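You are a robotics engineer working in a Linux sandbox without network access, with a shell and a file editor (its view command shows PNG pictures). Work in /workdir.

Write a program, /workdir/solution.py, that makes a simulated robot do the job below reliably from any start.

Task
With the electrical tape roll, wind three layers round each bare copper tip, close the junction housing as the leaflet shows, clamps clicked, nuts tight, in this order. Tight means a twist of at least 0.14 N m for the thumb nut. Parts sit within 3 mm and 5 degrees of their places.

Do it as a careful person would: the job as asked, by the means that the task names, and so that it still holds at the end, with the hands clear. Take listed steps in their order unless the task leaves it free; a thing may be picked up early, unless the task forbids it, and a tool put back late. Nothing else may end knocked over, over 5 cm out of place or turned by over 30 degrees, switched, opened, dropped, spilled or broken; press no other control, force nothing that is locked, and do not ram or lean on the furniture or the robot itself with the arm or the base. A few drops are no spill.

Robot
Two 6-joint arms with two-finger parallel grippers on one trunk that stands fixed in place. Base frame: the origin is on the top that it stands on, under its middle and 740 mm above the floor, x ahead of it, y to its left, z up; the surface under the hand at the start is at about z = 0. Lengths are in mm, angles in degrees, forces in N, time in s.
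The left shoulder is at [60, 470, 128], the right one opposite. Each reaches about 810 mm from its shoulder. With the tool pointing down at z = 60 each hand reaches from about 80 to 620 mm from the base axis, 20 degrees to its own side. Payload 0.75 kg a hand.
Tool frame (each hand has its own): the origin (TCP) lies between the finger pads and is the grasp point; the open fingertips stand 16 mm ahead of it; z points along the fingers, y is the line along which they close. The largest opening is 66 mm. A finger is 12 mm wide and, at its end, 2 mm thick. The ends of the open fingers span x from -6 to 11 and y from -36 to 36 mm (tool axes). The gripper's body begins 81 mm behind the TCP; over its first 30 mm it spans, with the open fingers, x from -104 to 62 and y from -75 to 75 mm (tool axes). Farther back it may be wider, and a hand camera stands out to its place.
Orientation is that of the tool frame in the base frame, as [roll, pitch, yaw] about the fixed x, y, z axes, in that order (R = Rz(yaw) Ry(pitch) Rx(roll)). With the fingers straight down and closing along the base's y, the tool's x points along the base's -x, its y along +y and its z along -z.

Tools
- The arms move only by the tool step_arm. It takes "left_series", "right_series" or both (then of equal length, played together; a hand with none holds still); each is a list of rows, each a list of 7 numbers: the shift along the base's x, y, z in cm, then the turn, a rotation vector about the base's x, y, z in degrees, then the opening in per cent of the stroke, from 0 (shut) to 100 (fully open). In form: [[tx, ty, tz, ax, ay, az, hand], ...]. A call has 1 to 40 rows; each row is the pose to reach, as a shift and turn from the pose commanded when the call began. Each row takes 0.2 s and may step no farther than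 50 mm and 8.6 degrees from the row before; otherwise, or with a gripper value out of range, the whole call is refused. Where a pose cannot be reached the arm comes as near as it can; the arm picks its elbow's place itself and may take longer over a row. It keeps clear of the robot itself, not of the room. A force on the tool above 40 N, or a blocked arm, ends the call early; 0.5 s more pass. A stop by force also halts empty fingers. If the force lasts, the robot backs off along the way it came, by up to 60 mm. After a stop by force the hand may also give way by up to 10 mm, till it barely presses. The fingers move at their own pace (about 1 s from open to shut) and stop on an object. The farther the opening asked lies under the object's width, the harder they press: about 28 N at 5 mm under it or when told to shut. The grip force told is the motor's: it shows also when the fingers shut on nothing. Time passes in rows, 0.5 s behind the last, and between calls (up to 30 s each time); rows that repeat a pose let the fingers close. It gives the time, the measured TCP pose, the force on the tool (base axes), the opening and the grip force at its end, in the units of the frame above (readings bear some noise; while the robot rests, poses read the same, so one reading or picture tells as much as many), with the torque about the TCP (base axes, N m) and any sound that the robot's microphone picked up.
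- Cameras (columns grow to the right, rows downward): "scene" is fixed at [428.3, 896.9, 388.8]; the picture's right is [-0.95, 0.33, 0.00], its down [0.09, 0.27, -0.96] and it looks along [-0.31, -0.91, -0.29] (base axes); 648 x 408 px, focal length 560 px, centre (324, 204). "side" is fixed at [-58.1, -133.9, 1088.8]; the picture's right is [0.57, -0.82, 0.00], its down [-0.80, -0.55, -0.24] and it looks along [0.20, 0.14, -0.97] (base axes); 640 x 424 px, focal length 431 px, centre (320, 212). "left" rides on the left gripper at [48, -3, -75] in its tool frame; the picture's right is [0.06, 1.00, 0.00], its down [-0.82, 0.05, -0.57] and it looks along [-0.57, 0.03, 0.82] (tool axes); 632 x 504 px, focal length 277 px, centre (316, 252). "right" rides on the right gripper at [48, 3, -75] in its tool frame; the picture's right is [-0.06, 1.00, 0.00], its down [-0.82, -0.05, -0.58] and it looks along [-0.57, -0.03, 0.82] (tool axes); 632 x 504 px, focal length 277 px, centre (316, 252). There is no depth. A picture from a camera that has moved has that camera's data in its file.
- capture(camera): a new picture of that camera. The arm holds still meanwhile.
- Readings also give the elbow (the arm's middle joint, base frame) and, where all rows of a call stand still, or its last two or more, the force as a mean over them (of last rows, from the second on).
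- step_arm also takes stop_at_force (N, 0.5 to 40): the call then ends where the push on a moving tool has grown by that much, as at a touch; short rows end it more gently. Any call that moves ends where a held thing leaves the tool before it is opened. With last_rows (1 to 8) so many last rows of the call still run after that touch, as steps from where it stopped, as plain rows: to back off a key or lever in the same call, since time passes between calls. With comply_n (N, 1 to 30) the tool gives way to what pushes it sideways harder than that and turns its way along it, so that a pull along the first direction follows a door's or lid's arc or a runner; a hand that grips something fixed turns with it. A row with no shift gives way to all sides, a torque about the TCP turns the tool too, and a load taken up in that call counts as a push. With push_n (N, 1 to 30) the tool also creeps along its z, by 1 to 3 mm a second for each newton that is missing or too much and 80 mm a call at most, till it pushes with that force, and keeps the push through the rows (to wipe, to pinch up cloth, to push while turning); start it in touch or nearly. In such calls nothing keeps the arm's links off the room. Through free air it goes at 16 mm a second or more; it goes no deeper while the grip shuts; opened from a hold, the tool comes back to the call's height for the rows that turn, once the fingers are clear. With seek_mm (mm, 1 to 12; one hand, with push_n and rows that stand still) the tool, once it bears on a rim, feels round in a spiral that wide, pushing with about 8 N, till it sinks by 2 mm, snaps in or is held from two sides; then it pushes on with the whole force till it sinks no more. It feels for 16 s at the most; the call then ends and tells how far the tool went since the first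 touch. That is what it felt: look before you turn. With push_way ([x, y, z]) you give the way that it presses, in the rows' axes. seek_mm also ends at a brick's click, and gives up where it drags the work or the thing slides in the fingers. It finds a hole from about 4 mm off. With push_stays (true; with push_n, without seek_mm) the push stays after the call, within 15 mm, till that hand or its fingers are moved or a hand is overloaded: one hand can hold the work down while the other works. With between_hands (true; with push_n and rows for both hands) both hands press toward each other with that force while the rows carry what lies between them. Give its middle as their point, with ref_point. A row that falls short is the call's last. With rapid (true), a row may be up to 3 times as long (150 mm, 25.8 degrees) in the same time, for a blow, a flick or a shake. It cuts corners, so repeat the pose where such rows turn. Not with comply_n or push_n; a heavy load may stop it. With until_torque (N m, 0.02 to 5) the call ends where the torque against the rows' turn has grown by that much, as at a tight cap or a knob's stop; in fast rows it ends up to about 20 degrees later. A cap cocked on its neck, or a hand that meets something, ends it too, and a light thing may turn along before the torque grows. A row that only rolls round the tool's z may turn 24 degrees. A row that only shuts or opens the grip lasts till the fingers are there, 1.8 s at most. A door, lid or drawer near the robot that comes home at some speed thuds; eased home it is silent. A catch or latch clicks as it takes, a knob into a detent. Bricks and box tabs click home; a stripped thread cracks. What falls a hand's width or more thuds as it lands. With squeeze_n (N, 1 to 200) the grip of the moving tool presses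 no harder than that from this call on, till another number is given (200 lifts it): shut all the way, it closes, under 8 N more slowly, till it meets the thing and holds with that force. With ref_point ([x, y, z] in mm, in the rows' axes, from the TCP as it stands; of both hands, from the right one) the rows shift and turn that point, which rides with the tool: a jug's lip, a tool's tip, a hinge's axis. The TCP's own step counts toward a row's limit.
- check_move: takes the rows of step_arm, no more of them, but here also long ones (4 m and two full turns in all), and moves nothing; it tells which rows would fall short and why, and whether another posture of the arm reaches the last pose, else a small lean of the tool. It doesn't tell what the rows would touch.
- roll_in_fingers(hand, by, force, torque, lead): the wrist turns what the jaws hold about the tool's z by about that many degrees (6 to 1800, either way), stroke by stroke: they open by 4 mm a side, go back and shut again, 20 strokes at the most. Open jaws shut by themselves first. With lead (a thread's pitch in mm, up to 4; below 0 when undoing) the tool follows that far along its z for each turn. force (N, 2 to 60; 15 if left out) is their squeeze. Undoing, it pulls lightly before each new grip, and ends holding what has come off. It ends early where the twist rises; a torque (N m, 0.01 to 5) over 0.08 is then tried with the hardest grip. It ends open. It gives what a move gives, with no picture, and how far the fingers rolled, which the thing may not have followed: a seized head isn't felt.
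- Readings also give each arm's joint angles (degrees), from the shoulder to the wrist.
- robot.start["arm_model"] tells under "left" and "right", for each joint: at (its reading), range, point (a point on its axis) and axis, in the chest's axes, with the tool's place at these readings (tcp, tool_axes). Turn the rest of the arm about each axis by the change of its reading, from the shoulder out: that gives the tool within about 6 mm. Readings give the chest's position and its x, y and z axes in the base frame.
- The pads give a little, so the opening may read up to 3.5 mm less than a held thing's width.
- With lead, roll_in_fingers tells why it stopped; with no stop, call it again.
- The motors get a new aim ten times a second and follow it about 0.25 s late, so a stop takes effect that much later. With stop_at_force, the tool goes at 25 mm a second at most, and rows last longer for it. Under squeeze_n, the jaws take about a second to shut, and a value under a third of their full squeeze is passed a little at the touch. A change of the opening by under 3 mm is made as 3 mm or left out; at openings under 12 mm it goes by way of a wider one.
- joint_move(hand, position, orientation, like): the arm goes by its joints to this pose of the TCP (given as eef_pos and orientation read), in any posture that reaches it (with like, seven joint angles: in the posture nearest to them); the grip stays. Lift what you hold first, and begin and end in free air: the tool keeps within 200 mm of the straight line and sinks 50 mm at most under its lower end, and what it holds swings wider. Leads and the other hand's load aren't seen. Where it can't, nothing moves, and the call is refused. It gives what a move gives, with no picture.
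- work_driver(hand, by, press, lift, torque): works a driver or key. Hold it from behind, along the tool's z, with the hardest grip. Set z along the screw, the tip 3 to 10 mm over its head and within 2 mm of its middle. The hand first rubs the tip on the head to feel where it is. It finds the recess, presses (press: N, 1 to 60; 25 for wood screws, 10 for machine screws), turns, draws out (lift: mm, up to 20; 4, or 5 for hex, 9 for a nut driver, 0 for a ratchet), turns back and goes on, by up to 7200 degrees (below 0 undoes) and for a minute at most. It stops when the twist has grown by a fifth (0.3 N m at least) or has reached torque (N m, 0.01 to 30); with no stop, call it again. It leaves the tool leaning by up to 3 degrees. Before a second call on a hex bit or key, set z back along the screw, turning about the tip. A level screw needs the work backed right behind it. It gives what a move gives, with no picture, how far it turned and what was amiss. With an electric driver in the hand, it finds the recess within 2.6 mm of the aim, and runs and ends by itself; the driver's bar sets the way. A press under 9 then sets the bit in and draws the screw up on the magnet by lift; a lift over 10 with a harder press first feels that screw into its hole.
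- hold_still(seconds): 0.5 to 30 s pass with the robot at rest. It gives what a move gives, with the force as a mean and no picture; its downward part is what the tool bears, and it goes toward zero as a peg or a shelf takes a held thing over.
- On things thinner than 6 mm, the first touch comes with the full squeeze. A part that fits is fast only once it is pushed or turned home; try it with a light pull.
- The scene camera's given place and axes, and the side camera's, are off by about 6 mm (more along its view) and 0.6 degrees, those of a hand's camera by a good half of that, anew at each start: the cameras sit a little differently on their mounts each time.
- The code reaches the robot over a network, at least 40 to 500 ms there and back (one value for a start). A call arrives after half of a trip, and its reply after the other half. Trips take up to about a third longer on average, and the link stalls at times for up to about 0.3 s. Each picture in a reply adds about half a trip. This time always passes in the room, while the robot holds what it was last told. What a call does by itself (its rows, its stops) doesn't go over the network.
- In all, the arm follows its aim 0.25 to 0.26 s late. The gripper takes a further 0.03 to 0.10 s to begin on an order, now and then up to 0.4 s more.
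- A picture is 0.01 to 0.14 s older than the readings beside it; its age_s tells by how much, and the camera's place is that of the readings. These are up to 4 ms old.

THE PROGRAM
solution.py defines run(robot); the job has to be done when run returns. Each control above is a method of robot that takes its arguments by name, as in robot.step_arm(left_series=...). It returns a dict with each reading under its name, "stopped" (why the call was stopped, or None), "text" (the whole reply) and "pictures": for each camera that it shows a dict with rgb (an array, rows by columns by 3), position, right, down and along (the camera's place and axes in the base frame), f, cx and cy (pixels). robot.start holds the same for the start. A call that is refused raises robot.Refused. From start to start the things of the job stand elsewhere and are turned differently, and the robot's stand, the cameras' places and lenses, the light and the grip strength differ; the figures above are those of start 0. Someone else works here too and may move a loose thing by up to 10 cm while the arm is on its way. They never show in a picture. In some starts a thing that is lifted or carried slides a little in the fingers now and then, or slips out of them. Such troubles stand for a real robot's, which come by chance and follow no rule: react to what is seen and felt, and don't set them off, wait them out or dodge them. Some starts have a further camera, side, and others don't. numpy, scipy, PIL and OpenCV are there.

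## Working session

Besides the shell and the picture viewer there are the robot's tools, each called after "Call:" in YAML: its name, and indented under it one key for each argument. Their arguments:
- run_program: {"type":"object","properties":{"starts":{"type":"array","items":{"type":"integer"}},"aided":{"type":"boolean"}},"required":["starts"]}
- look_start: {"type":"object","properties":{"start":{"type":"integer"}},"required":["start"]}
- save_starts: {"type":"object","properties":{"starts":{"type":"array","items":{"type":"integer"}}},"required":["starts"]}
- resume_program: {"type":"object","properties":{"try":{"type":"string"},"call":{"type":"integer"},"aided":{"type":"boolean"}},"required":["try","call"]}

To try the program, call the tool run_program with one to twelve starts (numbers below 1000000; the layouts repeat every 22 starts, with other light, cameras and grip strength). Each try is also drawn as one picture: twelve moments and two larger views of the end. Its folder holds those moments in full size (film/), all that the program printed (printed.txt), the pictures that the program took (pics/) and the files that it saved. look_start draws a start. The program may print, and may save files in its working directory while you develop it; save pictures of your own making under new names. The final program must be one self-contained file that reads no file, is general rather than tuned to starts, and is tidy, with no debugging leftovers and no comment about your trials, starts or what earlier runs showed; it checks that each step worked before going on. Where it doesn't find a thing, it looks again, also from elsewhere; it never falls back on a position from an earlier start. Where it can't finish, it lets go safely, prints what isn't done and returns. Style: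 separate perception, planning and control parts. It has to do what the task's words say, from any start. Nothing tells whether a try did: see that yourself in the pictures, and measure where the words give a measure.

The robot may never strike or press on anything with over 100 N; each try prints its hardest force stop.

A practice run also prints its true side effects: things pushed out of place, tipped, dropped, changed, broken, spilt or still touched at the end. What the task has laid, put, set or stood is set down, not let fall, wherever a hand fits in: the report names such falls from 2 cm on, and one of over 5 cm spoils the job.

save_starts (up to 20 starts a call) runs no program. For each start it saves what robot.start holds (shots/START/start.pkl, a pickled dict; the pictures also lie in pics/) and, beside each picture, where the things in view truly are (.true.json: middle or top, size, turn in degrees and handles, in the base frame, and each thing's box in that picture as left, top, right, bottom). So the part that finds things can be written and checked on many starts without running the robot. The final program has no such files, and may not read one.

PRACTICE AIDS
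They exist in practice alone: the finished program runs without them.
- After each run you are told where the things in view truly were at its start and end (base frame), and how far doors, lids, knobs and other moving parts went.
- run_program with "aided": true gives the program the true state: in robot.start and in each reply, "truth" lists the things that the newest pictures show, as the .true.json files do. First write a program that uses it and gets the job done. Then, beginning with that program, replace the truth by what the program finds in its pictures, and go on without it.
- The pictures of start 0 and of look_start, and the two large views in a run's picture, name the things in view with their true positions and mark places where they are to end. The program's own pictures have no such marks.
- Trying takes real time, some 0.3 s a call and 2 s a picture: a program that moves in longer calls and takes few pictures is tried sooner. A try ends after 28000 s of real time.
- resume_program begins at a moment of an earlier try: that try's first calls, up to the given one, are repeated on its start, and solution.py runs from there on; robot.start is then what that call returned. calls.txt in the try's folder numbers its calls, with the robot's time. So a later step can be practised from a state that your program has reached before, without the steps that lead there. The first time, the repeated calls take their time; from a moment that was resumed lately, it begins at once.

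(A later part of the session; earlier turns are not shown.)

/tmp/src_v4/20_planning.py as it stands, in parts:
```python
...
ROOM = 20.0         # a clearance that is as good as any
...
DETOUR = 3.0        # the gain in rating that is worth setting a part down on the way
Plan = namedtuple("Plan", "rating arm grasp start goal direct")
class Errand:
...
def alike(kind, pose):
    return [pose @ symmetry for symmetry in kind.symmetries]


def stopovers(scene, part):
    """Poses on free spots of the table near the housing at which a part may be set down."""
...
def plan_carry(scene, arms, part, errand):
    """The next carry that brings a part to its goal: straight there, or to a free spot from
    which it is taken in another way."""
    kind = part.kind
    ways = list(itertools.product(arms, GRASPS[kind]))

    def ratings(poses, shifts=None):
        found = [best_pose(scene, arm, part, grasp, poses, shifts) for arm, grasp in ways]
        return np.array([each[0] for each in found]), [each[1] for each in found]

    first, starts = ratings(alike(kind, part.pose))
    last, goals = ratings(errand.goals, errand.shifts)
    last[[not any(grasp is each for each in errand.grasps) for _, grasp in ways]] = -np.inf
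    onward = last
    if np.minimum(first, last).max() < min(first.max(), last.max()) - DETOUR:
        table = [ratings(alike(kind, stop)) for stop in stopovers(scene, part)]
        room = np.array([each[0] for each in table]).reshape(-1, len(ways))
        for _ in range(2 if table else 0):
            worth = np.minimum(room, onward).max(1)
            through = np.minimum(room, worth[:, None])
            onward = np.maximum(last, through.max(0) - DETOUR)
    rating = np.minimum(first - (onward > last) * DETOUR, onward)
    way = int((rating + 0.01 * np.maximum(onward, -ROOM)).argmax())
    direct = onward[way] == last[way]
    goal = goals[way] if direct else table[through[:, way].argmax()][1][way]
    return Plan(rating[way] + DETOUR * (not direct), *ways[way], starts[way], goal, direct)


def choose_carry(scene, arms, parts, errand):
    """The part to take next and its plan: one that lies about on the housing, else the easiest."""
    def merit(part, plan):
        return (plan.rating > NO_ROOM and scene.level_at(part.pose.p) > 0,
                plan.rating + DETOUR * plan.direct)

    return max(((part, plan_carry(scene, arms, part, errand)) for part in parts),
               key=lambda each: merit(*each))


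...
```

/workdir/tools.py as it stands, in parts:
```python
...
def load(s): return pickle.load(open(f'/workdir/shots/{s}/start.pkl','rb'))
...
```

```bash
cd /workdir && sed -n 1,307p src/40_workbench.py; cat dev/plans.py | head -80
```

```text
class Workbench:
    """Both arms and the scene: looking, travelling, picking up and setting down."""

    WANTED = {ROLL: 1, CLAMP: 2, COVER: 1, NUT: 2}

    def __init__(self, robot):
        self.sounds = []
        self.arms = [Arm(robot, "left", 1, self.sounds), Arm(robot, "right", -1, self.sounds)]
        self.scene, self.has_bearings = None, False
        self.homes = {}         # for each kind, the pose that a part had when first picked up
        self.viewpoints = itertools.cycle((0, 30, -20))

    # ---- Moving about

    @staticmethod
    def survey_pose(arm, y):
        return Pose((200, arm.side * y, 250), pointing_down(-90 * arm.side))

    def park_pose(self, arm):
        return self.survey_pose(arm, 400)

    def travel(self, arm, goal, within=None):
        """Bring one hand to a pose by a clear way, with the other hand parked."""
        for other in self.arms:
            if other is not arm and other.miss(self.park_pose(other)) > 30:
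                self.route(other, self.park_pose(other))
        self.route(arm, goal, within)

    def route(self, arm, goal, within=None):
        route = [goal]
        if self.scene:
            points, ignore = hand_points(arm.gap), None
            if arm.held:
                part, half = arm.held.part, arm.held.part.kind.half
                points = np.vstack([points, arm.held.in_tool(box_points(-half, half, 12))])
                ignore = part
            route = plan_route(self.scene, arm, arm.pose, goal, points, ignore)
        for pose in route:
            if pose is goal or arm.miss(pose) > 8:
                arm.move(pose, 130 if arm.held else 220, within if pose is goal else None)

    def park(self):
        for arm in sorted(self.arms, key=lambda each: each.pose.p[2]):
            self.route(arm, self.park_pose(arm))

    # ---- Looking

    def sweep(self, arm, offset):
        views = []
        for y in (590, 470, 350, 230, 110, 0):
            self.travel(arm, self.survey_pose(arm, y + abs(offset)).shifted(X * offset))
            views.append(arm.look())
        return views

    def get_bearings(self):
        """Calibrate cameras and arms, and find the housing and the loose parts."""
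        self.scene, offset = None, next(self.viewpoints)
        for arm in sorted(self.arms, key=lambda each: -each.side * each.pose.p[1]):
            arm.errors = ArmErrors(arm.chain)
            arm.anchor()
            self.route(arm, self.park_pose(arm))
        views = {arm: self.sweep(arm, offset) for arm in self.arms}
        for arm in self.arms:
            mount, fit = fit_mount(views[arm])
            if fit.support < 0.74:
                raise Trouble(f"the {arm.name} camera does not show its fingers")
            arm.mount = mount
        found = [(*find_housing(arm.update(view)), arm, view)
                 for arm in self.arms for view in views[arm][2:]]
        found.sort(key=lambda each: -each[0])
        if found[0][0] < 0.35:
            raise Trouble("the housing is not in sight")
        self.scene = Scene(found[0][1])
        for score, _, arm, view in found:
            if score > 0.3:
                arm.sight_housing(arm.update(view), self.scene.housing)
        for arm in self.arms[::-1]:
            self.calibrate(arm)
        left, right = (arm.errors.shoulder() for arm in self.arms)
        middle = np.mean([arm.chain.shoulder for arm in self.arms], axis=0)
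        chest = lying(*(left + right)[:2] / 2, bearing(left - right) - 90)
        change = lying(*middle[:2]) @ chest.inv()
        self.scene.housing = change @ self.scene.housing
        for arm in self.arms:
            arm.errors.change_frame(change)
        self.take_stock([arm.update(view) for arm in self.arms for view in views[arm]])
        self.has_bearings = True

    def calibrate(self, arm):
        """Look at the housing from several sides and heights."""
        seen = 0
        for x, y, z, yaw, pitch in ((50, 50, 170, 20, 10), (10, 40, 150, -20, -14),
                                    (20, 110, 150, -60, 20), (-10, 110, 145, -110, 0),
                                    (0, 190, 130, -90, -25)):
            goal = Pose(self.scene.housing.p + (x, y * arm.side, z),
                        pointing_down(yaw * arm.side, pitch))
            goal = max((goal.shifted(Y * arm.side * nearer) for nearer in range(0, 81, 10)),
                       key=lambda pose: min(arm.margin(pose), 6))
            self.travel(arm, goal)
            seen += arm.sight_housing(arm.look(), self.scene.housing)
        if seen < 3:
            raise Trouble(f"the {arm.name} camera does not make out the housing")

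    def take_stock(self, views):
        """Set the scene's loose parts, and its map of the rest, by these views."""
        scene = self.scene
        sightings = sorted((each for view in views for each in detect_parts(view, scene.level_at)),
                           key=lambda each: -each.score)
        scene.loose = []
        for _, kind, pose in sightings:
            known = sum(part.kind is kind for part in scene.fitted + scene.loose)
            if known < self.WANTED[kind] and scene.is_free(pose):
                scene.loose.append(Part(kind, pose))
        scene.table = TableMap()
        for view in views:
            for part in scene.loose:
                hide_part(view, part.kind, part.pose, 8)
            for pose, half in scene.solids():
                view.hide(view.camera.inv()(pose(box_points(half * (-1, -1, 0), half, 1000))), 6)
            scene.table.add(view)
        scene.table.settle()

    def loose(self, kind):
        """The parts of this kind that are not fitted yet; looks again if there is none."""
        for looks_left in (2, 1, 0):
            parts = [part for part in self.scene.loose if part.kind is kind]
            if parts:
                return parts
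            if looks_left:
                self.look_again()
        raise Trouble(f"no loose {kind.name} is in sight")

    def look_again(self):
        """Take stock anew, from other places than the last time."""
        views, offset = [], next(self.viewpoints)
        for arm in self.arms:
            self.travel(arm, self.park_pose(arm))
            arm.grip(arm.STROKE)
            views += self.sweep(arm, offset)
        self.take_stock(views)

    def sight_housing(self, arm):
        view = arm.look()
        arm.sight_housing(view, self.scene.housing, self.scene.covered)
        return view

    def track(self, arm, part):
        """Measure a part from close by; whether it lies about as it was thought to."""
        view = arm.look()
        seen = sight_part(view, part.kind, part.pose)
        if seen.score < 0.25 or any(
                rival.score > 1.08 * seen.score and np.linalg.norm(rival.pose.p - seen.pose.p) < 12
                for rival in detect_parts(view, self.scene.level_at)):
            return False
        part.pose = seen.pose
        return True

    def find_nearby(self, arm, part):
        """Look for a part anew from where the hand is; whether it is in sight."""
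        for _, kind, pose in detect_parts(arm.look(), self.scene.level_at):
            if kind is part.kind and self.scene.is_free(pose, part):
                part.pose = pose
                return True
        return False

    def look_at_held(self, arm, housing=True):
        """Measure how the held part sits in the fingers, and where the housing is."""
        view, held = arm.look(), arm.held
        axes = np.kron(np.eye(2), view.tool.R)
        (pose, fit), (slid, slid_fit) = (
            fit_part(view, held.part.kind, view.tool @ held.as_taken,
                     axes @ spread_of(*sigmas) @ axes.T, on_table=False)
            for sigmas in ((1.5, 0.5, 0.6, 1.5, 2, 1.5), (5, 1, 5, 3, 8, 3)))
        if slid_fit.support > max(0.6, fit.support + 0.12) and slid_fit.count > 30:
            in_tool = view.tool.inv() @ slid
            arm.held = held._replace(in_tool=in_tool, as_taken=in_tool)
        elif fit.support > 0.55 and fit.count > 30:
            arm.held = held._replace(in_tool=view.tool.inv() @ pose)
        if housing:
            hide_part(view, held.part.kind, arm.carried)
            arm.sight_housing(view, self.scene.housing, self.scene.covered)
        return view

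    def measure_fitted(self, arm, part):
        """The pose in which a fitted part is seen near its own, or None."""
        view = arm.look()
        pose, fit = fit_part(view, part.kind, part.pose, spread_of(2, 2, 2.5, 1.5, 1.5, 2),
                             on_table=False)
        return pose if fit.support > 0.55 and fit.count > 25 and np.hypot(*fit.x[:2]) < 5 else None

    def confirm(self, arm, part):
        """Make sure from above a fitted part that it sits in its place."""
        for again in range(3):
            if again:
                arm.rise(25)
                self.sight_housing(arm)
            pose = self.measure_fitted(arm, part)
            if pose and part.sits_at(pose):
                return pose
        self.scene.forget(part)
        raise Trouble(f"the {part.kind.name} does not sit in its place")

    # ---- Picking up and setting down

    def pick(self, part, plan):
        """Take a part as planned. Returns False if it is no longer there."""
        if part.kind in self.homes:
            self.homes[part.kind] @= Pose(R=part.pose.R.T @ plan.start.R)
        arm, grasp, part.pose = plan.arm, plan.grasp, plan.start
        opening = min(grasp.width + PLAY, arm.STROKE)
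        aside = backing_off(arm, part.pose @ grasp.tool, opening)

        def above(height):
            return (part.pose @ grasp.tool).shifted(aside + Z * height)

        arm.grip(opening)
        self.travel(arm, above(HOVER), within=3)
        if not self.track(arm, part) or np.linalg.norm(part.pose.p - plan.start.p) > 20:
            return False
        arm.move(above(24), 50, within=1)
        if not self.track(arm, part):
            return False
        arm.move(above(7), 50, within=0.7)
        arm.settle(above(0))
        if aside.any():
            arm.go(part.pose @ grasp.tool, 15, touching=True)
        arm.grip(0, squeeze_n=200)
        if grasp is GRASPS[NUT][0] and arm.gap > NUT.FLATS_GAP:
            self.grip_flats(arm, part)
        if abs(arm.gap + 1.5 - grasp.width) > 4:
            self.let_go(arm, opening)
            return False
        self.homes.setdefault(part.kind, part.pose)
        in_tool = arm.pose.inv() @ part.pose
        in_tool.p[1] = grasp.tool.inv().p[1]
        arm.held = Held(part, grasp, in_tool, in_tool, arm.gap)
        if aside.any():
            arm.go(arm.pose.shifted(aside + Z * 6), 20, touching=True)
        arm.rise(100 if self.scene.level_at(part.pose.p) == BOX_FLOOR else 25)
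        self.look_at_held(arm, housing=False)
        return True

    def grip_flats(self, arm, nut):
        """Take a standing nut by its flats instead of its corners, from which it may roll off."""
        opening, floor = arm.gap + 10, nut.pose.p[2] - NUT.half[2]
        turn = max((-NUT.FLATS / 2, NUT.FLATS / 2), key=lambda angle: rate_hand(
            self.scene, arm, arm.pose @ lying(0, 0, angle), opening, floor, nut))
        arm.grip(opening)
        arm.roll(turn, 60)
        arm.grip(0)
        nut.pose = nut.pose @ lying(0, 0, -turn)

    def let_go(self, arm, opening=None):
        """Open the fingers and lift the hand straight up."""
        opening, arm.held = opening or min(arm.gap + PLAY, arm.STROKE), None
        arm.grip(opening)
        arm.rise(HOVER)

    def set_down(self, arm, goal):
        part = arm.held.part
        goal = goal.shifted(backing_off(arm, arm.placing(goal), min(arm.gap + PLAY, arm.STROKE)))
        self.travel(arm, arm.placing(goal).shifted(Z * 25), within=3)
        self.look_at_held(arm)
        arm.move(arm.placing(goal).shifted(Z * 7), 50, within=1)
        arm.sink(arm.placing(goal), 6)
        part.pose = Pose((*arm.carried.p[:2], goal.p[2]), goal.R)
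        self.let_go(arm)

    def set_down_at_one_of(self, arm, poses):
        """Set the held part down where the hand has most room; False if it has none."""
        rating, pose = best_pose(self.scene, arm, arm.held.part, arm.held.grasp, poses)
        if rating > NO_ROOM:
            self.set_down(arm, pose)
        return rating > NO_ROOM

    def put_aside(self, arm):
        part = arm.held.part
        spots = [pose for spot in stopovers(self.scene, part) for pose in alike(part.kind, spot)]
        if not self.set_down_at_one_of(arm, spots):
            raise Trouble(f"no free spot for the {part.kind.name}")

    def put_back(self, arm):
        """Return the held part to where and how it lay, or at least set it down."""
        part = arm.held.part
        if self.set_down_at_one_of(arm, [self.homes[part.kind]]):
            return
        spot, plan = plan_return(self.scene, self.arms, arm, self.homes[part.kind])
        if plan.rating < NO_ROOM:
            self.put_aside(arm)
            return
        self.set_down(arm, spot)
        if self.pick(part, plan):
            self.set_down(plan.arm, plan.goal)

    def free_hands(self):
        """Set down what a hand holds, and draw both hands back from the work."""
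        for arm in self.arms:
            if arm.held:
                if arm.pose.p[2] < 150:
                    arm.rise(HOVER, touching=True)
                self.put_aside(arm)
            elif arm.pose.p[2] < 120:
                self.let_go(arm)
        self.park()

exec(open('/workdir/dev/lib.py').read())
import os,time
OFF=float(os.environ.get('OFF',0))
class FA:
    STROKE=66.1;barred=[]
    def __init__(s,n,side): s.name,s.side,s.chain=n,side,Chain(side);s.errors=s
    def joints_for(s,t,rounds=1): return s.chain.joints(t.shifted(OFF*s.side*Y))
    def margin(s,t): return s.chain.margin(s.chain.joints(t))
arms=[FA('L',1),FA('R',-1)]
def layout(s,flip=1):
    T={}
    for c in('scene','side','left','right'):
        if os.path.exists(f'/workdir/shots/{s}/pics/000_{c}.true.json'):
            for t in truth(s,c): T[(t['name'],tuple(t.get('centre',())))]=t
    h=[t for t in T.values() if t['name']=='junction housing'][0]
    sc=Scene(lying(*h['centre'][:2]))
    for t in T.values():
        k={'lead clamp':CLAMP,'thumb nut':NUT,'junction cover':COVER,'electrical tape roll':ROLL}.get(t['name'])
        if k: sc.loose.append(Part(k,k.resting(*t['centre'][:2],t['yaw']+90,rot(X*90*flip) if k is CLAMP else np.eye(3))))
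    g=TABLE_GRID;sc.table.to_tall=(385-g[0]).astype(np.float32)
    return sc
def show(p): return '%s%.0f/w%d,t%.0f>%.0f'%(p.arm.name,p.rating,p.grasp.width,*[np.degrees(np.arccos(-(x@p.grasp.tool).R[2,2]*.9999)) for x in(p.start,p.goal)]) if p.goal and p.start else 'NONE'
def fetch(sc,er):
    o=''
    for k in range(4):
        L=[p for p in sc.loose if p.kind is er.kind]
        part,pl=max(((p,plan_carry(sc,arms,p,er)) for p in L),key=lambda e:e[1].rating+DETOUR*e[1].direct)
        if pl.direct: return part,pl,o+show(pl)
        part.pose=pl.goal;o+=show(pl)+'@%d,%d+'%tuple(pl.goal.p[:2])
    return part,pl,o+'LOOP'
if __name__=='__main__':
  for s in map(int,sys.argv[1:]):
    t0=time.time();sc=layout(s,1 if s%2 else -1);o=[]
    _,pl,t=fetch(sc,taping_errand(sc));o.append(t+' y%.0f'%pl.goal.yaw)
    sc.upright=set()
    for kind,seat in[(CLAMP,sc.end(d)@Pose((0,PIN_Y,21.9))) for d in(1,-1)]+[(COVER,sc.housing@Pose(Z*57.6))]+[(NUT,sc.end(d)@Pose((0,STUD_Y,58.9))) for d in(1,-1)]:
        part,pl,t=fetch(sc,Errand(kind,alike(kind,seat),GRASPS[NUT][:1] if kind is NUT else None));o.append(t);sc.loose.remove(part);part.pose=seat;sc.fitted.append(part)
    print(s,' | '.join(o),'%.0fs'%(time.time()-t0),flush=True)
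```

```bash
cd /workdir && ls; ls runs 2>/dev/null | tail -15; cat /tmp/mont2.py; d=$(ls -d */034*145* 2>/dev/null | head -1); echo $d; ls $d | head; cat $d/printed.txt | head -20
```

```text
__pycache__
build.sh
dev
pics
runs
shots
solution.py
src
start0
tools.py
033_start142
033_start143
033_start144
034_start145
034_start146
034_start147
034_start148
034_start149
034_start150
034_start151
034_start152
034_start153
034_start154
034_start163
034_start185
import sys,cv2,numpy as np
out=sys.argv[1]; ims=[]
for a in sys.argv[2:]:
    d,n=a.split(':')
    im=cv2.imread(f'runs/{d[:3]}_start{d[4:]}/pics/{n}.png'); im=cv2.resize(im,(380,303),interpolation=cv2.INTER_AREA)
    cv2.putText(im,a,(5,20),0,0.55,(0,255,255),2); ims.append(im)
while len(ims)%4: ims.append(np.zeros_like(ims[0]))
cv2.imwrite(out,np.vstack([np.hstack(ims[i:i+4]) for i in range(0,len(ims),4)]))
runs/034_start145
calls.txt
film
film.png
pics
printed.txt
solution.py
All steps are done.
```

```bash
cd /workdir && sed -n 1,200p src/14_parts.py
```

```text
# ---- The loose parts. A part's frame lies in its middle, with z up as it is fitted.

def turns(step):
    return [lying(0, 0, yaw) for yaw in range(0, 360, step)]


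def mean_fall(view, image, inside, outside):
    """By how much the image falls from some pixels to others, where most of them are seen."""
    inside, outside = np.clip([inside[None], outside[None]], -10, 2000)
    seen = view.shows(inside) & view.shows(outside)
    fall = (sample(image, inside) - sample(image, outside)) * seen
    return float(fall.sum() / max(seen.sum(), 0.7 * seen.size, 1))


class Kind:
    """half: half the size. symmetries: the turns that make no difference.
    rests: the ways in which it may lie on a level top. stops: those in which it is set down."""

    symmetries = turns(15) + [turn @ Pose(R=rot(X * 180)) for turn in turns(15)]
    rests = stops = [np.eye(3)]

    def resting(self, x, y, yaw, rest, level=0.0):
        return Pose((x, y, level + np.abs(rest[2]) @ self.half), rot(Z * yaw) @ rest)

    def blocks(self):
        """Boxes about the part's middle that hold it, each as its far upper corner."""
        return [self.half]

    def contrast(self, view, pose):
        """By how much the picture looks more like the part just inside its outline than outside."""
        in_camera = view.camera.inv() @ pose
        pixels, _, across = in_picture(view, in_camera, self.outline(in_camera.inv().p))
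        offset = max(3.0, 2 * view.f / np.linalg.norm(in_camera.p))
        return mean_fall(view, self.looks(view), pixels - offset * across, pixels + offset * across)


class Roll(Kind):
    name, half = "tape roll", np.array([24.5, 24.5, 8.5])
    CORE = (17.35, 18.9)

    def outline(self, eye):
        return drum_outline(self.half[0], self.half[2], eye)

    def core(self, eye):
        blur = max(0, np.linalg.norm(eye) / 250 - 0.6) * np.array([-1, 1])
        inner, outer = (circle(np.sign(eye[2]) * self.half * Z, r, 60) for r in self.CORE + blur)
        return joined([inner._replace(outward=-inner.outward), outer])

    def looks(self, view):
        """Thin light lines, such as the edge of the core."""
        return 2 * ridges(np.log(view.colour[..., 0] + 12), 7)

    def contrast(self, view, pose):
        top = Z * self.half * np.sign(pose.R[2, 2])
        core, face = (view.project(pose(circle(top, radius, 60).points))
                      for radius in (np.mean(self.CORE), 22))
        return min(mean_fall(view, np.minimum(self.looks(view), 0.7), core, face) / 0.5, 1)

    def stages(self, view, reaches, on_table, scale):
        lines = self.looks(view)
        if scale < 1.8:
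            return [(self.core, reach, lines) for reach in reaches + [3]]
        # From close by the core's brown tells it from glints, unless glare has bleached it.
        core = np.maximum(lines * view.brown, np.minimum(lines, 0.45 if on_table else 0))
        return ([(self.core, reach, core) for reach in reaches + [3]]
                + [(lambda eye: joined([self.core(eye), self.outline(eye)]), 2, None)])


class Nut(Kind):
    name, half = "thumb nut", np.array([10.7, 10.7, 8.0])
    symmetries = turns(15)
    rests = [np.eye(3), *(turn.R @ rot(X * 90) for turn in turns(30)), rot(X * 180)]
    stops = rests[:-1]
    # Its profile, from the plain collar underneath over the ribbed grip to the face.
    HEIGHTS, RADII = (-8.0, -5.3, -3.8, 7.0, 8.0), (8.8, 8.8, 10.95, 10.95, 10.1)
    RIBS, BORE, MOUTH = 11.2, 3.15, 3.8
    FLATS, FLATS_GAP = 45.0, 20.1       # the angle between flats, and the widest gap read on them

    def in_the_way(self, edges, eye, steps):
        """Whether the nut is met at one of these steps along the edges' lines of sight."""
        points = edges.points + steps[:, None, None] * unit(eye - edges.points)
        radii = np.interp(points[..., 2], self.HEIGHTS, self.RADII, 0, 0)
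        return (np.hypot(points[..., 0], points[..., 1]) < radii - 0.1).any(0)

    def ring(self, index):
        ring = circle(Z * self.HEIGHTS[index], self.RADII[index], 60)
        return ring._replace(outward=ring.outward + Z * np.sign(self.HEIGHTS[index]))

    def flanks(self, eye):
        radius, low, high = self.RIBS, *self.HEIGHTS[2:4]
        apart = np.degrees(np.arccos(min(radius / np.hypot(*eye[:2]), 1)))
        ways = [heading(bearing(eye) + turn) for turn in (-apart, apart)]
        return joined(line(radius * way + Z * low, radius * way + Z * high, way,
                           int(12 * (1 - abs(unit(eye)[2])))) for way in ways)

    def outline(self, eye, rings=(0, 2, 3, 4)):
        edges = joined([self.flanks(eye), *map(self.ring, rings)])
        return subset(edges, ~self.in_the_way(edges, eye, np.arange(-20, 20, 0.7)))

    def details(self, eye):
        near, bore, others = (4, self.BORE, (0, 2)) if eye[2] > 0 else (0, self.MOUTH, (2, 3, 4))
        if abs(unit(eye - Z * self.HEIGHTS[near])[2]) < 0.3:
            return self.outline(eye)
        return joined([self.ring(near), circle(Z * self.HEIGHTS[near], bore, 30),
                       self.outline(eye, others)])

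    def looks(self, view):
        warmth = np.log((view.colour[..., 0] + 8) / (view.colour[..., 2] + 8))
        glare = soft_step(np.maximum(view.grey + 30, view.rgb[..., 0]), 240, 10)
        return np.max([view.yellow, soft_step(warmth, 0.9, 0.1), glare], 0)

    def stages(self, view, reaches, on_table, scale):
        brass = (self.looks(view) if on_table else
                 np.sqrt(np.maximum(view.colour[..., 0] - view.colour[..., 2], 0) + 4) / 8)
        stages = [(self.outline, reach, brass) for reach in reaches]
        if scale < 1.6:
            return stages + [(self.outline, 2, None)]
        return stages + [(self.details, reach, None) for reach in (4, 2)]


class Clamp(Kind):
    name, half = "lead clamp", np.array([20.0, 8.0, 10.0])
    symmetries = turns(180)
    rests = [rot(X * angle) for angle in (0, 90, -90, 180)]
    stops = [turn.R @ rest for turn, rest in itertools.product(turns(30)[:6], rests[:3])]
    GROOVE, HOLE = (3.6, -3.4), 2.9
    BODIES = [((-20, -8, GROOVE[1]), (20, 8, 10)),
              ((-20, -8, -10), (-GROOVE[0], 8, 0)), ((GROOVE[0], -8, -10), (20, 8, 0))]
    EDGES = placed(Pose(R=rot(90 * X)), prism(
        [(20, 10), (-20, 10), (-20, -10), (-GROOVE[0], -10), (-GROOVE[0], GROOVE[1]), GROOVE,
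         (GROOVE[0], -10), (20, -10)], -8, 8, 1.3))

    def outline(self, eye):
        return silhouette(self.EDGES, eye, self.BODIES)

    def details(self, eye):
        holes = [circle((x, 0, 10 * np.sign(eye[2])), self.HOLE, 16) for x in (-PIN_X, PIN_X)]
        return joined([unblocked(self.EDGES, eye, self.BODIES)]
                      + (holes if abs(unit(eye)[2]) > 0.5 else []))

    def looks(self, view):
        return view.yellow

    def stages(self, view, reaches, on_table, scale):
        return ([(self.outline, reach, view.yellow) for reach in reaches]
                + [(self.details, 2, None)])


class Cover(Kind):
    name, half = "cover", np.array([40.0, 75.0, 10.0])
    symmetries = turns(180)
    stops = [turn.R for turn in turns(30)[:6]]
    PLATE, HANDLE, LABEL, HOLE = 3.3, (15.0, 29.5), (12.05, 26.05), 3.9
    BODIES = [(-half, (40, 75, PLATE - 10)), ((-HANDLE[0], -HANDLE[1], -10), (*HANDLE, 10))]
    TOP, FOOT = rectangle(40, 75, PLATE - 10, 2.5), rectangle(40, 75, -10, 2.5)

    def blocks(self):
        return [np.array(high) for _, high in self.BODIES]

    def label(self, eye):
        return rectangle(*self.LABEL, 9.8, 1.5)

    def outline(self, eye):
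        return unblocked(joined([subset(self.TOP, ~facing(self.TOP, eye)),
                                 subset(self.FOOT, facing(self.FOOT, eye))]), eye, self.BODIES[1:])

    def details(self, eye):
        holes = [circle((0, y, self.PLATE - 10), self.HOLE, 16) for y in (-STUD_Y, STUD_Y)]
        return unblocked(joined([self.label(eye), self.TOP, *holes]), eye, self.BODIES[1:])

    def looks(self, view):
        return view.not_table

    def stages(self, view, reaches, on_table, scale):
        return ([(self.label, reach, view.yellow) for reach in reaches]
                + [(self.outline, reach, view.not_table) for reach in (10, 5) if on_table]
                + [(self.details, reach, None) for reach in (3, 2)])


ROLL, NUT, CLAMP, COVER = Roll(), Nut(), Clamp(), Cover()


def fit_part(view, kind, guess, spread, on_table=True):
    """The pose of a part near the guess, and the fit. `spread` is the guess's covariance."""
    camera = view.camera.inv()
    scale = view.f / np.linalg.norm(camera(guess.p))
    slack = 3.5 * scale * np.sqrt(spread.diagonal()[:3].max())
    reaches = [r for r in (28, 18, 10, 6, 4) if r < max(slack, 6.5)]
    fit = fit_shape(view, lambda x: camera @ guess.moved(x), spread,
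                    kind.stages(view, reaches, on_table, scale))
    return guess.moved(fit.x), fit


def levelled(pose, guess):
    """The pose with no other tilt than the guess has."""
    return Pose(pose.p, rot(guess.twist_to(pose)[3:] * Z) @ guess.R)
```

```bash
cd /workdir && sed -n 1,5p runs/034_start145/calls.txt | cut -c1-300; grep -n "" runs/034_start145/calls.txt | sed -n 500,640p | cut -c1-170 | grep -i -E "squeeze|capture" | head -60; ls runs/034_start145/pics | grep json | sed -n 1,3p
```

```text
1 0.8 s joint_move
2 4.5 s step_arm
3 5.4 s joint_move
4 10.3 s step_arm
5 12.6 s step_arm
503:503 875.4 s capture
505:505 876.8 s capture
518:518 903.8 s capture
520:520 906.1 s capture
531:531 919.8 s capture
533:533 921.1 s capture
545:545 948.7 s capture
549:549 953.0 s capture
555:555 961.3 s capture
557:557 962.7 s capture
569:569 996.5 s capture
572:572 999.5 s capture
579:579 1009.2 s capture
583:583 1019.0 s capture
595:595 1040.4 s capture
597:597 1042.6 s capture
602:602 1050.1 s capture
607:607 1058.3 s capture
609:609 1060.2 s capture
616:616 1070.2 s capture
619:619 1072.8 s capture
628:628 1085.9 s capture
632:632 1095.0 s capture
637:637 1102.3 s capture
639:639 1104.6 s capture
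000_left.json
000_right.json
000_scene.json
```

```bash
cd /workdir && cat > /tmp/cam145.py <<'E'
import json,glob,sys,numpy as np
d=sys.argv[1];a,b=int(sys.argv[2]),int(sys.argv[3])
for f in sorted(glob.glob(f'runs/{d}/pics/*.json')):
    n=int(f.split('/')[-1].split('_')[0])
    if a<=n<=b:
        j=json.load(open(f)); 
        print(f.split('/')[-1],np.round(j['position']),np.round(j['along'],2),np.round(j['right'],2))
E
python /tmp/cam145.py 034_start145 480 680
```

```text
482_left.json [175. 158. 144.] [ 0.03 -0.57 -0.82] [ 0.99  0.11 -0.04]
485_left.json [175. 163. 144.] [ 0.04 -0.58 -0.81] [ 0.99  0.11 -0.04]
493_left.json [175. 163. 163.] [ 0.04 -0.58 -0.81] [ 0.99  0.11 -0.04]
497_left.json [ 33. 253. 134.] [ 0.02 -0.57 -0.82] [ 1.    0.08 -0.03]
499_left.json [ 34. 254. 116.] [ 0.02 -0.57 -0.82] [ 1.    0.07 -0.03]
510_left.json [ 34. 254. 119.] [ 0.02 -0.57 -0.82] [ 1.    0.08 -0.03]
512_left.json [ 85. 195. 118.] [ 0.42  0.34 -0.84] [-0.6   0.8   0.03]
525_left.json [ 84. 193. 137.] [ 0.43  0.34 -0.84] [-0.6   0.8   0.02]
527_left.json [ 85. 193. 118.] [ 0.43  0.35 -0.84] [-0.6   0.8   0.02]
534_left.json [ 85. 192. 120.] [ 0.44  0.34 -0.84] [-0.61  0.8   0.  ]
536_left.json [ 86. 194. 121.] [ 0.42  0.33 -0.84] [-0.6   0.8   0.01]
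548_left.json [ 84. 193. 137.] [ 0.43  0.34 -0.84] [-0.59  0.8   0.02]
550_left.json [ 84. 192. 117.] [ 0.43  0.35 -0.83] [-0.6   0.8   0.02]
556_left.json [ 84. 192. 119.] [ 0.43  0.35 -0.84] [-0.61  0.8   0.02]
558_left.json [ 84. 193. 121.] [ 0.42  0.33 -0.85] [-0.6   0.8   0.02]
571_left.json [ 85. 192. 136.] [ 0.43  0.34 -0.84] [-0.6   0.8   0.01]
573_left.json [ 85. 191. 118.] [ 0.43  0.35 -0.84] [-0.61  0.79  0.02]
585_left.json [ 84. 190. 122.] [ 0.43  0.34 -0.84] [-0.6   0.8   0.01]
587_left.json [ 84. 194. 122.] [ 0.42  0.33 -0.85] [-0.6   0.8   0.01]
599_left.json [ 85. 193. 137.] [ 0.43  0.34 -0.84] [-0.6   0.8   0.02]
603_left.json [ 85. 193. 118.] [ 0.43  0.35 -0.84] [-0.6   0.8   0.03]
609_left.json [ 86. 191. 121.] [ 0.43  0.33 -0.84] [-0.6  0.8  0. ]
611_left.json [ 86. 194. 121.] [ 0.42  0.33 -0.84] [-0.6   0.8   0.01]
624_left.json [ 98. 217. 140.] [ 0.07  0.01 -1.  ] [ 0.58 -0.81  0.03]
627_left.json [100. 218. 122.] [ 0.06  0.   -1.  ] [ 0.59 -0.8   0.03]
634_left.json [101. 216. 124.] [ 0.07  0.02 -1.  ] [ 0.59 -0.81  0.03]
639_left.json [350. 104.  58.] [-0.43 -0.9  -0.03] [ 0.9  -0.42 -0.07]
651_right.json [277. -22. 137.] [ 0.3   0.47 -0.83] [-0.82  0.57  0.03]
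653_right.json [278. -20. 119.] [ 0.3   0.46 -0.83] [-0.81  0.58  0.02]
658_right.json [278. -20. 117.] [ 0.3   0.46 -0.84] [-0.82  0.58  0.03]
663_right.json [ 176. -159.  140.] [ 0.04  0.56 -0.83] [-0.99  0.1   0.03]
665_right.json [ 177. -159.  129.] [ 0.03  0.55 -0.83] [-0.99  0.1   0.03]
673_right.json [ 176. -160.  151.] [ 0.03  0.56 -0.83] [-0.99  0.1   0.03]
676_right.json [ 176. -165.  146.] [ 0.03  0.56 -0.83] [-0.99  0.1   0.03]
```

```bash
cd /workdir && nproc && time python dev/plans.py 13
```

```text
2
13 R7/w49,t15>15 y45 | L7/w40,t1>1@320,180+L7/w40,t40>50 | L7/w40,t20>20@300,-100+R7/w40,t50>40@300,-260+R11/w40,t1>1 | L11/w30,t1>1 | R10/w22,t1>1 | L9/w22,t1>1 53s
real	0m53.778s
user	0m53.661s
sys	0m0.048s
```

```bash
cd /workdir && cp -r src /tmp/src_v5 && python - <<'E'
p='src/20_planning.py'
s=open(p).read()
a=s.index("    first, starts = ratings(alike(kind, part.pose))")
b=s.index("def choose_carry")
new='''    def best_plan(onward, goals, direct):
        rating = np.minimum(first, onward)
        way = int((rating + 0.01 * np.maximum(onward, -ROOM)).argmax())
        return Plan(rating[way], *ways[way], starts[way], goals[way], direct)

    first, starts = ratings(alike(kind, part.pose))
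    onward, goals = ratings(errand.goals, errand.shifts)
    onward[[not any(grasp is each for each in errand.grasps) for _, grasp in ways]] = -np.inf
    plans = {0: best_plan(onward, goals, True)}         # by the number of stops on the way
    if plans[0].rating < min(first.max(), onward.max()) - DETOUR:
        table = [ratings(alike(kind, stop)) for stop in stopovers(scene, part)]
        room = np.array([each[0] for each in table])
        for stops in (1, 2) if table else ():
            through = np.minimum(room, np.minimum(room, onward).max(1, keepdims=True))
            onward = through.max(0)
            goals = [table[stop][1][way] for way, stop in enumerate(through.argmax(0))]
            plans[stops] = best_plan(onward, goals, False)
    return plans[max(plans, key=lambda stops: plans[stops].rating - DETOUR * stops)]


'''
open(p,'w').write(s[:a]+new+s[b:])
E
sed -n 1,25p dev/lib.py; cat build.sh; sed -n 200,325p src/14_parts.py
```

```text
import sys,glob,types; sys.path.insert(0,'/workdir')
from tools import *
import numpy as np
np.set_printoptions(suppress=True,linewidth=170,precision=2)
for f in sorted(glob.glob('/workdir/src/[0-8]*.py')): exec(compile(open(f).read(),f,'exec'))
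def rpose(rd,h): return Pose(rd[h+'_eef_pos'],Rotation.from_euler('xyz',rd[h+'_orientation'],degrees=True).as_matrix())
def campose(p):
    u,_,v=np.linalg.svd(np.column_stack([p['right'],p['down'],p['along']]));return Pose(p['position'],u@v)
def draw(view,pose,edges,z=1,col=(0,255,255),im=None,box=None):
    im=cv2.resize(view.rgb,None,fx=z,fy=z,interpolation=cv2.INTER_CUBIC) if im is None else im
    at=pose(edges.points if hasattr(edges,'points') else edges)
    for u in view.pixels(at)[at[:,2]>5]:
        if np.abs(u).max()<3000: cv2.circle(im,(int(((u[0]+.5)*z-.5)*16),int(((u[1]+.5)*z-.5)*16)),12,col,-1,cv2.LINE_AA,4)
    return im
def views(run):
    o=[]
    D=pickle.load(open(glob.glob(f'/workdir/runs/{run}*/log.pkl')[0],'rb'))
    T={h:np.median([table_colour(d) for d in D if d['hand']==h][:30] or [np.ones(3)],axis=0) for h in('left','right')}
    for d in D:
        v=View(d,d.get('table',T[d['hand']]),Pose(*d['tool']),Pose(*d['mount']),d['gap'],d['q']);v.hide_fingers();v.tag=d['tag'];v.hand=d['hand'];v.q=d['q'];v.d=d;o.append(v)
    return o
def some(run,idx=None,tags=None):
    D=[d for f in sorted(glob.glob(glob.glob(f'/workdir/runs/{run}*')[0]+'/log*.pkl')) for d in pickle.load(open(f,'rb'))]
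    def dec(d):
        if isinstance(d['rgb'],bytes): d['rgb']=cv2.imdecode(np.frombuffer(d['rgb'],np.uint8),1)
#!/bin/bash
cd /workdir
if [ -z "$1" ]; then cat src/*.py > solution.py; else cat src/*.py dev/head.py "$@" > solution.py; fi
python -m py_compile solution.py

def hide_part(view, kind, pose, grow=3):
    in_camera = view.camera.inv() @ pose
    points = in_camera(kind.outline(in_camera.inv().p).points)
    if len(points) > 2 and points[:, 2].min() > 5:
        view.hide(points, grow)


TABLE_CELL = 2.0
TABLE_GRID = np.meshgrid(np.arange(-150, 620, TABLE_CELL), np.arange(-720, 720, TABLE_CELL))
Sighting = namedtuple("Sighting", "score kind pose")


def roll_guesses(view, level_at):
    """The places on the table and on the housing at which a ring like the core shows."""
    radii = np.hypot(*np.meshgrid(*[np.arange(-13, 14) * TABLE_CELL] * 2))
    off = np.abs(radii - np.mean(ROLL.CORE))
    ring, beside = off < 1, (off > 3) & (off < 5.4)
    for level in (0, BOARD[2], BOX_FLOOR):
        red, known = top_view(view, np.log(view.colour[..., 0] + 12), level + 2 * ROLL.half[2],
                              TABLE_GRID)
        score = cv2.filter2D(np.minimum(ridges(red, 3) / 0.2, 1) * known, -1,
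                             ring / ring.sum() - beside / beside.sum())
        peaks = (score == cv2.dilate(score, np.ones((21, 21)))) & (score > 0.42)
        for cell in zip(*np.nonzero(peaks)):
            x, y = TABLE_GRID[0][cell], TABLE_GRID[1][cell]
            if level_at((x, y, 0)) == level:
                yield [(ROLL, ROLL.resting(x, y, 0, np.eye(3), level))]


def yellow_guesses(view, level_at):
    """For each yellow patch, the parts that it might belong to."""
    mask = cv2.morphologyEx(((NUT.looks(view) > 0.5) & (view.hidden == 0)).astype(np.uint8),
                            cv2.MORPH_CLOSE, np.ones((3, 3), np.uint8))
    _, labels, stats, middles = cv2.connectedComponentsWithStats(mask)
    for i in np.flatnonzero(stats[1:, cv2.CC_STAT_AREA] > 50) + 1:
        level = level_at(view.on_plane(middles[i], 20))
        points = view.on_plane(np.argwhere(labels == i)[:, ::-1], level + 9)
        middle = points.mean(0)
        seen = view.camera.inv()(middle)
        area = len(points) * (seen[2] / view.f) ** 2 * unit(seen)[2]
        yaw = bearing(np.linalg.eigh(np.cov(points[:, :2].T))[1][:, 1])
        guesses = []
        if 170 < area < 650:
            # From afar a nut looks alike however it lies.
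            guesses += [(NUT, NUT.resting(*middle[:2], 0, rest, level))
                        for rest in NUT.rests[:None if np.linalg.norm(seen) < 180 else 1]]
        if 430 < area < 1600:
            guesses += [(CLAMP, CLAMP.resting(*middle[:2], yaw, rest, level))
                        for rest in CLAMP.rests]
        if 400 < area < 1700:
            x, y, _ = view.on_plane(middles[i], level + 20)
            guesses.append((COVER, COVER.resting(x, y, yaw + 90, np.eye(3), level)))
        yield guesses


def table_around(view, kind, pose):
    """The share of bare table in a ring round the part."""
    ring = circle(pose.p * (1, 1, 0), np.hypot(*kind.half[:2]) + 14, 40).points
    pixels = view.project(ring)[None]
    return 1 - np.mean(np.r_[sample(view.not_table, pixels)[view.shows(pixels)], 1.0])


def sight_part(view, kind, guess):
    """The sighting of a part that rests about as guessed; it scores 0 if there is none.
    A broad part may also be propped up on a lead or an edge."""
    def scored(aside, height, tilt):
        pose, fit = fit_part(view, kind, guess, spread_of(aside, aside, height, tilt, tilt, 10))
        seen = fit.support > 0.5 and fit.count > 30 and -7 < fit.x[2] < 2.8 * height
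        nearness = 1.2 - np.linalg.norm(guess.p - view.camera.p) / 1500
        return fit.support * kind.contrast(view, pose) * nearness if seen else 0.0, pose

    score, pose = scored(4.5, 2.5, 0.7)
    propped_score, propped = scored(6, 7, 6) if kind in (ROLL, COVER) else (0.0, None)
    if 0.8 * propped_score > score:
        return Sighting(0.8 * propped_score, kind, propped)
    return Sighting(score, kind, levelled(pose, guess))


def detect_parts(view, level_at):
    """The loose parts that the view shows. level_at(point) is the height of the top there."""
    sightings = []
    for guesses in itertools.chain(roll_guesses(view, level_at), yellow_guesses(view, level_at)):
        rivals = [sight_part(view, kind, guess) for kind, guess in guesses
                  if np.linalg.norm(guess.p - view.camera.p) < 520
                  and (level_at(guess.p) > 0 or table_around(view, kind, guess) > 0.3)]
        sightings += sorted((s for s in rivals if s.score > 0.4), key=lambda s: -s.score)[:1]
    return sightings


class TableMap:
    """What else is on the table: slim things such as leads, which are low, and broad ones
    ahead of the robot's feet such as the cards, which rise with a slope."""

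    LOW_HEIGHT, TALL_SLOPE, FEET_END = 9.0, np.radians(68), 175.0

    def __init__(self):
        self.weight, self.covered = np.zeros((2, *TABLE_GRID[0].shape), np.float32)
        self.to_low = self.to_tall = np.full(TABLE_GRID[0].shape, 1000, np.float32)

    def add(self, view):
        """Take in a view in which the known things are hidden."""
        evidence, known = top_view(view, view.not_table, 3, TABLE_GRID)
        x, y, z = view.camera.p
        weight = known * (1e5 / ((TABLE_GRID[0] - x) ** 2 + (TABLE_GRID[1] - y) ** 2 + z * z)) ** 3
        self.weight += weight
        self.covered += weight * evidence

    def settle(self):
        _, labels, stats, _ = cv2.connectedComponentsWithStats(
            (self.covered > 0.45 * self.weight).astype(np.uint8))
        low = ((labels > 0) & (stats[labels, cv2.CC_STAT_AREA] > 40)).astype(np.uint8)
        tall = low * (TABLE_GRID[0] > self.FEET_END)
        for operation, cells in ((cv2.MORPH_CLOSE, 5), (cv2.MORPH_OPEN, 25), (cv2.MORPH_CLOSE, 61)):
            tall = cv2.morphologyEx(tall, operation, np.ones((cells, cells), np.uint8))
        self.to_low = TABLE_CELL * cv2.distanceTransform(1 - low, cv2.DIST_L2, 5)
        self.to_tall = TABLE_CELL * (cv2.distanceTransform(1 - tall, cv2.DIST_L2, 5)
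                                     - cv2.distanceTransform(tall, cv2.DIST_L2, 5))

    def distance(self, points):
        cells = (points[None, :, :2] - (TABLE_GRID[0][0, 0], TABLE_GRID[1][0, 0])) / TABLE_CELL
        heights = points[:, 2]
        low = np.hypot(sample(self.to_low, cells)[0], np.maximum(heights - self.LOW_HEIGHT, 0))
        tall = (sample(self.to_tall, cells)[0] * np.sin(self.TALL_SLOPE)
                + heights * np.cos(self.TALL_SLOPE))
        return min(low.min(), tall.min())
```

```bash
cd /workdir && sed -n 1,135p src/10_perception.py; cat dev/glare.py; python /tmp/cam145.py 034_start147 400 500
```

```text
# ======================================================================================
# Perception
# ======================================================================================

def sample(image, pixels):
    pixels = np.asarray(pixels, np.float32)
    return cv2.remap(image, pixels[..., 0], pixels[..., 1], cv2.INTER_LINEAR,
                     borderMode=cv2.BORDER_REPLICATE)


def soft_step(value, at, width):
    return 0.5 + 0.5 * np.tanh((value - at) / width)


def ridges(image, width):
    """By how much lines thinner than this width stand out from the image."""
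    return cv2.morphologyEx(image, cv2.MORPH_TOPHAT, np.ones((width, width), np.uint8))


def table_colour(picture):
    """The colour of the green table top: that of the greenest part of the picture."""
    pixels = cv2.blur(np.asarray(picture["rgb"], np.float32), (5, 5))[::4, ::4].reshape(-1, 3)
    pixels = pixels[pixels.mean(1) > 0.5 * np.percentile(pixels.mean(1), 80)]
    logs = np.log(pixels + 8)
    greenness = logs[:, 1] - 0.7 * logs[:, 0] - 0.3 * logs[:, 2]
    return np.median(pixels[greenness > np.percentile(greenness, 95) - 0.06], axis=0)


class View:
    """A picture, with the pose of the tool that carried the camera and the camera's mount.
    Its colours are balanced on the table top, which this camera shows in the colour `table`."""

    TABLE = np.array([98.0, 122.0, 108.0])

    def __init__(self, picture, table, tool, mount, gap, posture):
        self.rgb = np.asarray(picture["rgb"])
        self.f = picture["f"]
        self.centre = np.array([picture["cx"], picture["cy"]]) - 0.5
        self.size = np.array(self.rgb.shape[1::-1])
        self.tool, self.mount, self.gap, self.posture = tool, mount, gap, posture
        colour = cv2.GaussianBlur(self.rgb.astype(np.float32), (0, 0), 0.6)
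        self.colour = colour * (self.TABLE / table).astype(np.float32)
        self.grey = self.colour.mean(2)
        logs = np.log(self.colour + 8)
        self.redness = logs[..., 0] - logs[..., 1]
        yellowness = (logs[..., 0] + logs[..., 1]) / 2 - logs[..., 2]
        self.yellow = soft_step(yellowness - 1.3 * np.maximum(self.redness, 0), 0.36, 0.15)
        self.brown = soft_step(self.redness, 0.05, 0.06)
        self.not_table = soft_step(self.redness, -0.115, 0.035)
        self.hidden = np.zeros(self.grey.shape, np.float32)

    @property
    def camera(self):
        return self.tool @ self.mount

    def pixels(self, in_camera):
        return self.f * in_camera[..., :2] / np.maximum(in_camera[..., 2:], 1e-3) + self.centre

    def project(self, points):
        return self.pixels(self.camera.inv()(points))

    def on_plane(self, pixels, z):
        rays = (np.asarray(pixels, float) - self.centre) / self.f
        rays = np.concatenate([rays, np.ones_like(rays[..., :1])], -1) @ self.camera.R.T
        return self.camera.p + rays * (z - self.camera.p[2]) / np.minimum(rays[..., 2:], -1e-3)

    def shows(self, pixels, border=3):
        inside = ((pixels > border) & (pixels < self.size - 1 - border)).all(-1)
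        flat = np.clip(pixels, -10, 2000).reshape(-1, pixels.shape[-2], 2)
        return inside & (sample(self.hidden, flat).reshape(inside.shape) < 0.1)

    def hide(self, corners_in_camera, grow=3):
        """Leave the picture of a convex body out of all searches."""
        hull = cv2.convexHull(np.clip(self.pixels(corners_in_camera), -4000, 4000).astype(np.int32))
        cv2.fillConvexPoly(self.hidden, hull, 1.0)
        cv2.polylines(self.hidden, [hull], True, 1.0, 2 * grow + 1)

    def hide_fingers(self):
        self.hidden[:] = 0
        for part, side in itertools.product(FINGER_PARTS, (1, -1)):
            self.hide(self.mount.inv()((part + Y * self.gap / 2) * (1, side, 1)))


# ---- Fitting the edges of a known shape to a picture

Edges = namedtuple("Edges", "points tangents outward")
Fit = namedtuple("Fit", "x information support count")


def line(a, b, outward, count):
    a, b = np.asarray(a, float), np.asarray(b, float)
    steps = (np.arange(count)[:, None] + 0.5) / count
    return Edges(a + steps * (b - a), np.tile(unit(b - a), (count, 1)),
                 np.tile(np.asarray(outward, float), (count, 1)))


def polygon(corners, z, spacing):
    """The edges of a level polygon whose corners run anticlockwise."""
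    corners = np.c_[np.asarray(corners, float), np.full(len(corners), z)]
    return joined(line(a, b, unit(np.cross(b - a, Z)), max(2, int(np.linalg.norm(b - a) / spacing)))
                  for a, b in zip(corners, np.roll(corners, -1, 0)))


def rectangle(x, y, z, spacing):
    return polygon([(x, y), (-x, y), (-x, -y), (x, -y)], z, spacing)


def circle(centre, radius, count):
    angles = np.linspace(0, 2 * np.pi, count, endpoint=False)
    outward = np.c_[np.cos(angles), np.sin(angles), np.zeros(count)]
    return Edges(np.asarray(centre, float) + radius * outward, np.cross(Z, outward), outward)


def joined(parts):
    return Edges(*map(np.concatenate, zip(*parts)))


def subset(edges, keep):
    return Edges(*(part[keep] for part in edges))


def facing(edges, eye):
    return ((eye - edges.points) * edges.outward).sum(1) > 0


def hits(points, eye, boxes, since):
    """Whether the lines from the points (0) to the eye (1) meet a box beyond `since`."""
    rays = eye - points
    rays = np.where(np.abs(rays) < 1e-9, 1e-9, rays)
    hit = np.zeros(len(rays), bool)
    for low, high in boxes:
        a, b = (np.add(low, 0.1) - points) / rays, (np.subtract(high, 0.1) - points) / rays
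        hit |= np.maximum(a, b).min(1) > np.maximum(np.minimum(a, b).max(1), since)
exec(open('dev/lib.py').read())
import json
def pic(f):
    j=json.load(open(f+'.json')); j['rgb']=cv2.imread(f+'.png')[...,::-1].copy(); return j
def glare_views():
    d='runs/034_start163/pics/'
    T=np.median([table_colour(pic(f[:-5])) for f in sorted(glob.glob(d+'0*_right.json'))],axis=0)
    for n in (371,374,378,414,417,453,455,489,525,560,563):
        p=pic(d+f'{n}_right'); v=View(p,T,campose(p),Pose(),63,None)
        c=cv2.HoughCircles(v.grey.clip(0,255).astype(np.uint8),cv2.HOUGH_GRADIENT,1,200,param1=60,param2=15,minRadius=35,maxRadius=50)[0]
        c=min(c,key=lambda c:np.hypot(c[0]-315,c[1]-222))
        z=v.f*17.35/c[2]; g=Pose(v.camera(np.r_[(c[:2]-v.centre)/v.f*z,z]))
        both=lambda eye:joined([ROLL.core(eye),ROLL.outline(eye)])
        cam=v.camera.inv()
        fit=max((fit_shape(v,lambda x:cam@g.moved(x),spread_of(5,5,10,2,2,1),[(both,r,None) for r in(3,2,2,2)],(0,0,dz,0,0,0)) for dz in range(-12,13,3)),key=lambda f:f.count)
        t=g.moved(fit.x); true=Pose((300,-80,8.5)); v.tool=true@t.inv()@v.tool
        v.n,v.sup=n,fit.support
        yield v,true
if __name__=='__main__':
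    rng=np.random.default_rng(0)
    for v,true in glare_views():
        pose,fit=fit_part(v,ROLL,true,spread_of(4.5,4.5,2.5,.7,.7,10))
        S=[sight_part(v,ROLL,true.shifted(rng.normal(size=3)*(3,3,1.5))) for _ in range(8)]
        print(v.n,'ref %.2f'%v.sup,v.camera.p.round(),'| sup %.2f con %.2f'%(fit.support,ROLL.contrast(v,true)),np.array([s.score for s in S]),np.array([np.linalg.norm(s.pose.p-true.p) for s in S]).round(1),'det',[(s.kind.name,round(s.score,2)) for s in detect_parts(v,lambda p:0)])
401_left.json [ 99.  73. 118.] [ 0.17  0.55 -0.82] [-0.96  0.3   0.  ]
412_left.json [ 99.  74. 121.] [ 0.15  0.55 -0.82] [-0.96  0.29  0.01]
415_left.json [ 88. 121. 121.] [ 0.49 -0.27 -0.83] [ 0.47  0.88 -0.01]
427_left.json [109. 112. 144.] [ 0.05 -0.07 -1.  ] [-0.46 -0.89  0.04]
428_left.json [109. 112. 144.] [ 0.05 -0.07 -1.  ] [-0.46 -0.89  0.04]
432_left.json [231. 676. 320.] [ 0.02 -0.58 -0.81] [ 1.    0.05 -0.01]
434_left.json [229. 552. 325.] [ 0.03 -0.58 -0.81] [ 1.    0.05 -0.  ]
436_left.json [234. 430. 321.] [ 0.02 -0.58 -0.82] [ 1.    0.05 -0.01]
438_left.json [233. 311. 323.] [ 0.02 -0.58 -0.82] [ 1.    0.05 -0.01]
440_left.json [233. 193. 324.] [ 0.03 -0.58 -0.81] [ 1.    0.05 -0.  ]
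442_left.json [235.  84. 325.] [ 0.03 -0.58 -0.81] [ 1.    0.05 -0.  ]
448_right.json [ 235. -673.  323.] [ 0.07  0.56 -0.82] [-1.    0.05 -0.05]
450_right.json [ 236. -549.  324.] [ 0.07  0.58 -0.81] [-1.    0.03 -0.06]
452_right.json [ 236. -423.  321.] [ 0.06  0.6  -0.8 ] [-1.    0.04 -0.04]
454_right.json [ 230. -302.  321.] [ 0.05  0.62 -0.79] [-1.    0.04 -0.03]
456_right.json [ 227. -182.  322.] [ 0.04  0.62 -0.78] [-1.    0.04 -0.02]
458_right.json [227. -73. 324.] [ 0.04  0.62 -0.78] [-1.    0.04 -0.02]
463_right.json [ 100. -145.  115.] [-0.65  0.52 -0.55] [-0.61 -0.79 -0.03]
464_right.json [ 100. -145.  115.] [-0.65  0.52 -0.55] [-0.61 -0.79 -0.03]
469_left.json [ 87. 119. 134.] [ 0.5  -0.28 -0.82] [ 0.48  0.88 -0.  ]
471_left.json [ 88. 120. 119.] [ 0.51 -0.27 -0.82] [ 0.47  0.88 -0.01]
478_left.json [ 87. 121. 120.] [ 0.5  -0.26 -0.82] [0.47 0.88 0.  ]
480_left.json [161. 123. 120.] [-0.47 -0.29 -0.83] [ 0.53 -0.85 -0.  ]
492_left.json [164. 123. 136.] [-0.49 -0.32 -0.82] [ 0.54 -0.84  0.  ]
494_left.json [164. 123. 118.] [-0.49 -0.31 -0.81] [ 0.53 -0.85  0.  ]
```

```bash
cd /workdir && sed -e "s#/workdir/src/#/tmp/src_v5/#" dev/lib.py > /tmp/lib_old.py && sed -e "s#/workdir/dev/lib.py#/tmp/lib_old.py#" dev/plans.py > /tmp/plans_old.py
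(OMP_NUM_THREADS=1 python dev/plans.py $(seq 0 21) > /tmp/plans_new.txt 2>&1 &) ; (OMP_NUM_THREADS=1 python /tmp/plans_old.py $(seq 0 21) > /tmp/plans_old.txt 2>&1 &)
python - <<'E'
import cv2,numpy as np
d='runs/034_start147/pics/'
a=[cv2.imread(d+n+'.png') for n in('427_left','463_right')]
cv2.imwrite('/tmp/g2.png',np.hstack(a))
E
```

```text
(no output)
```

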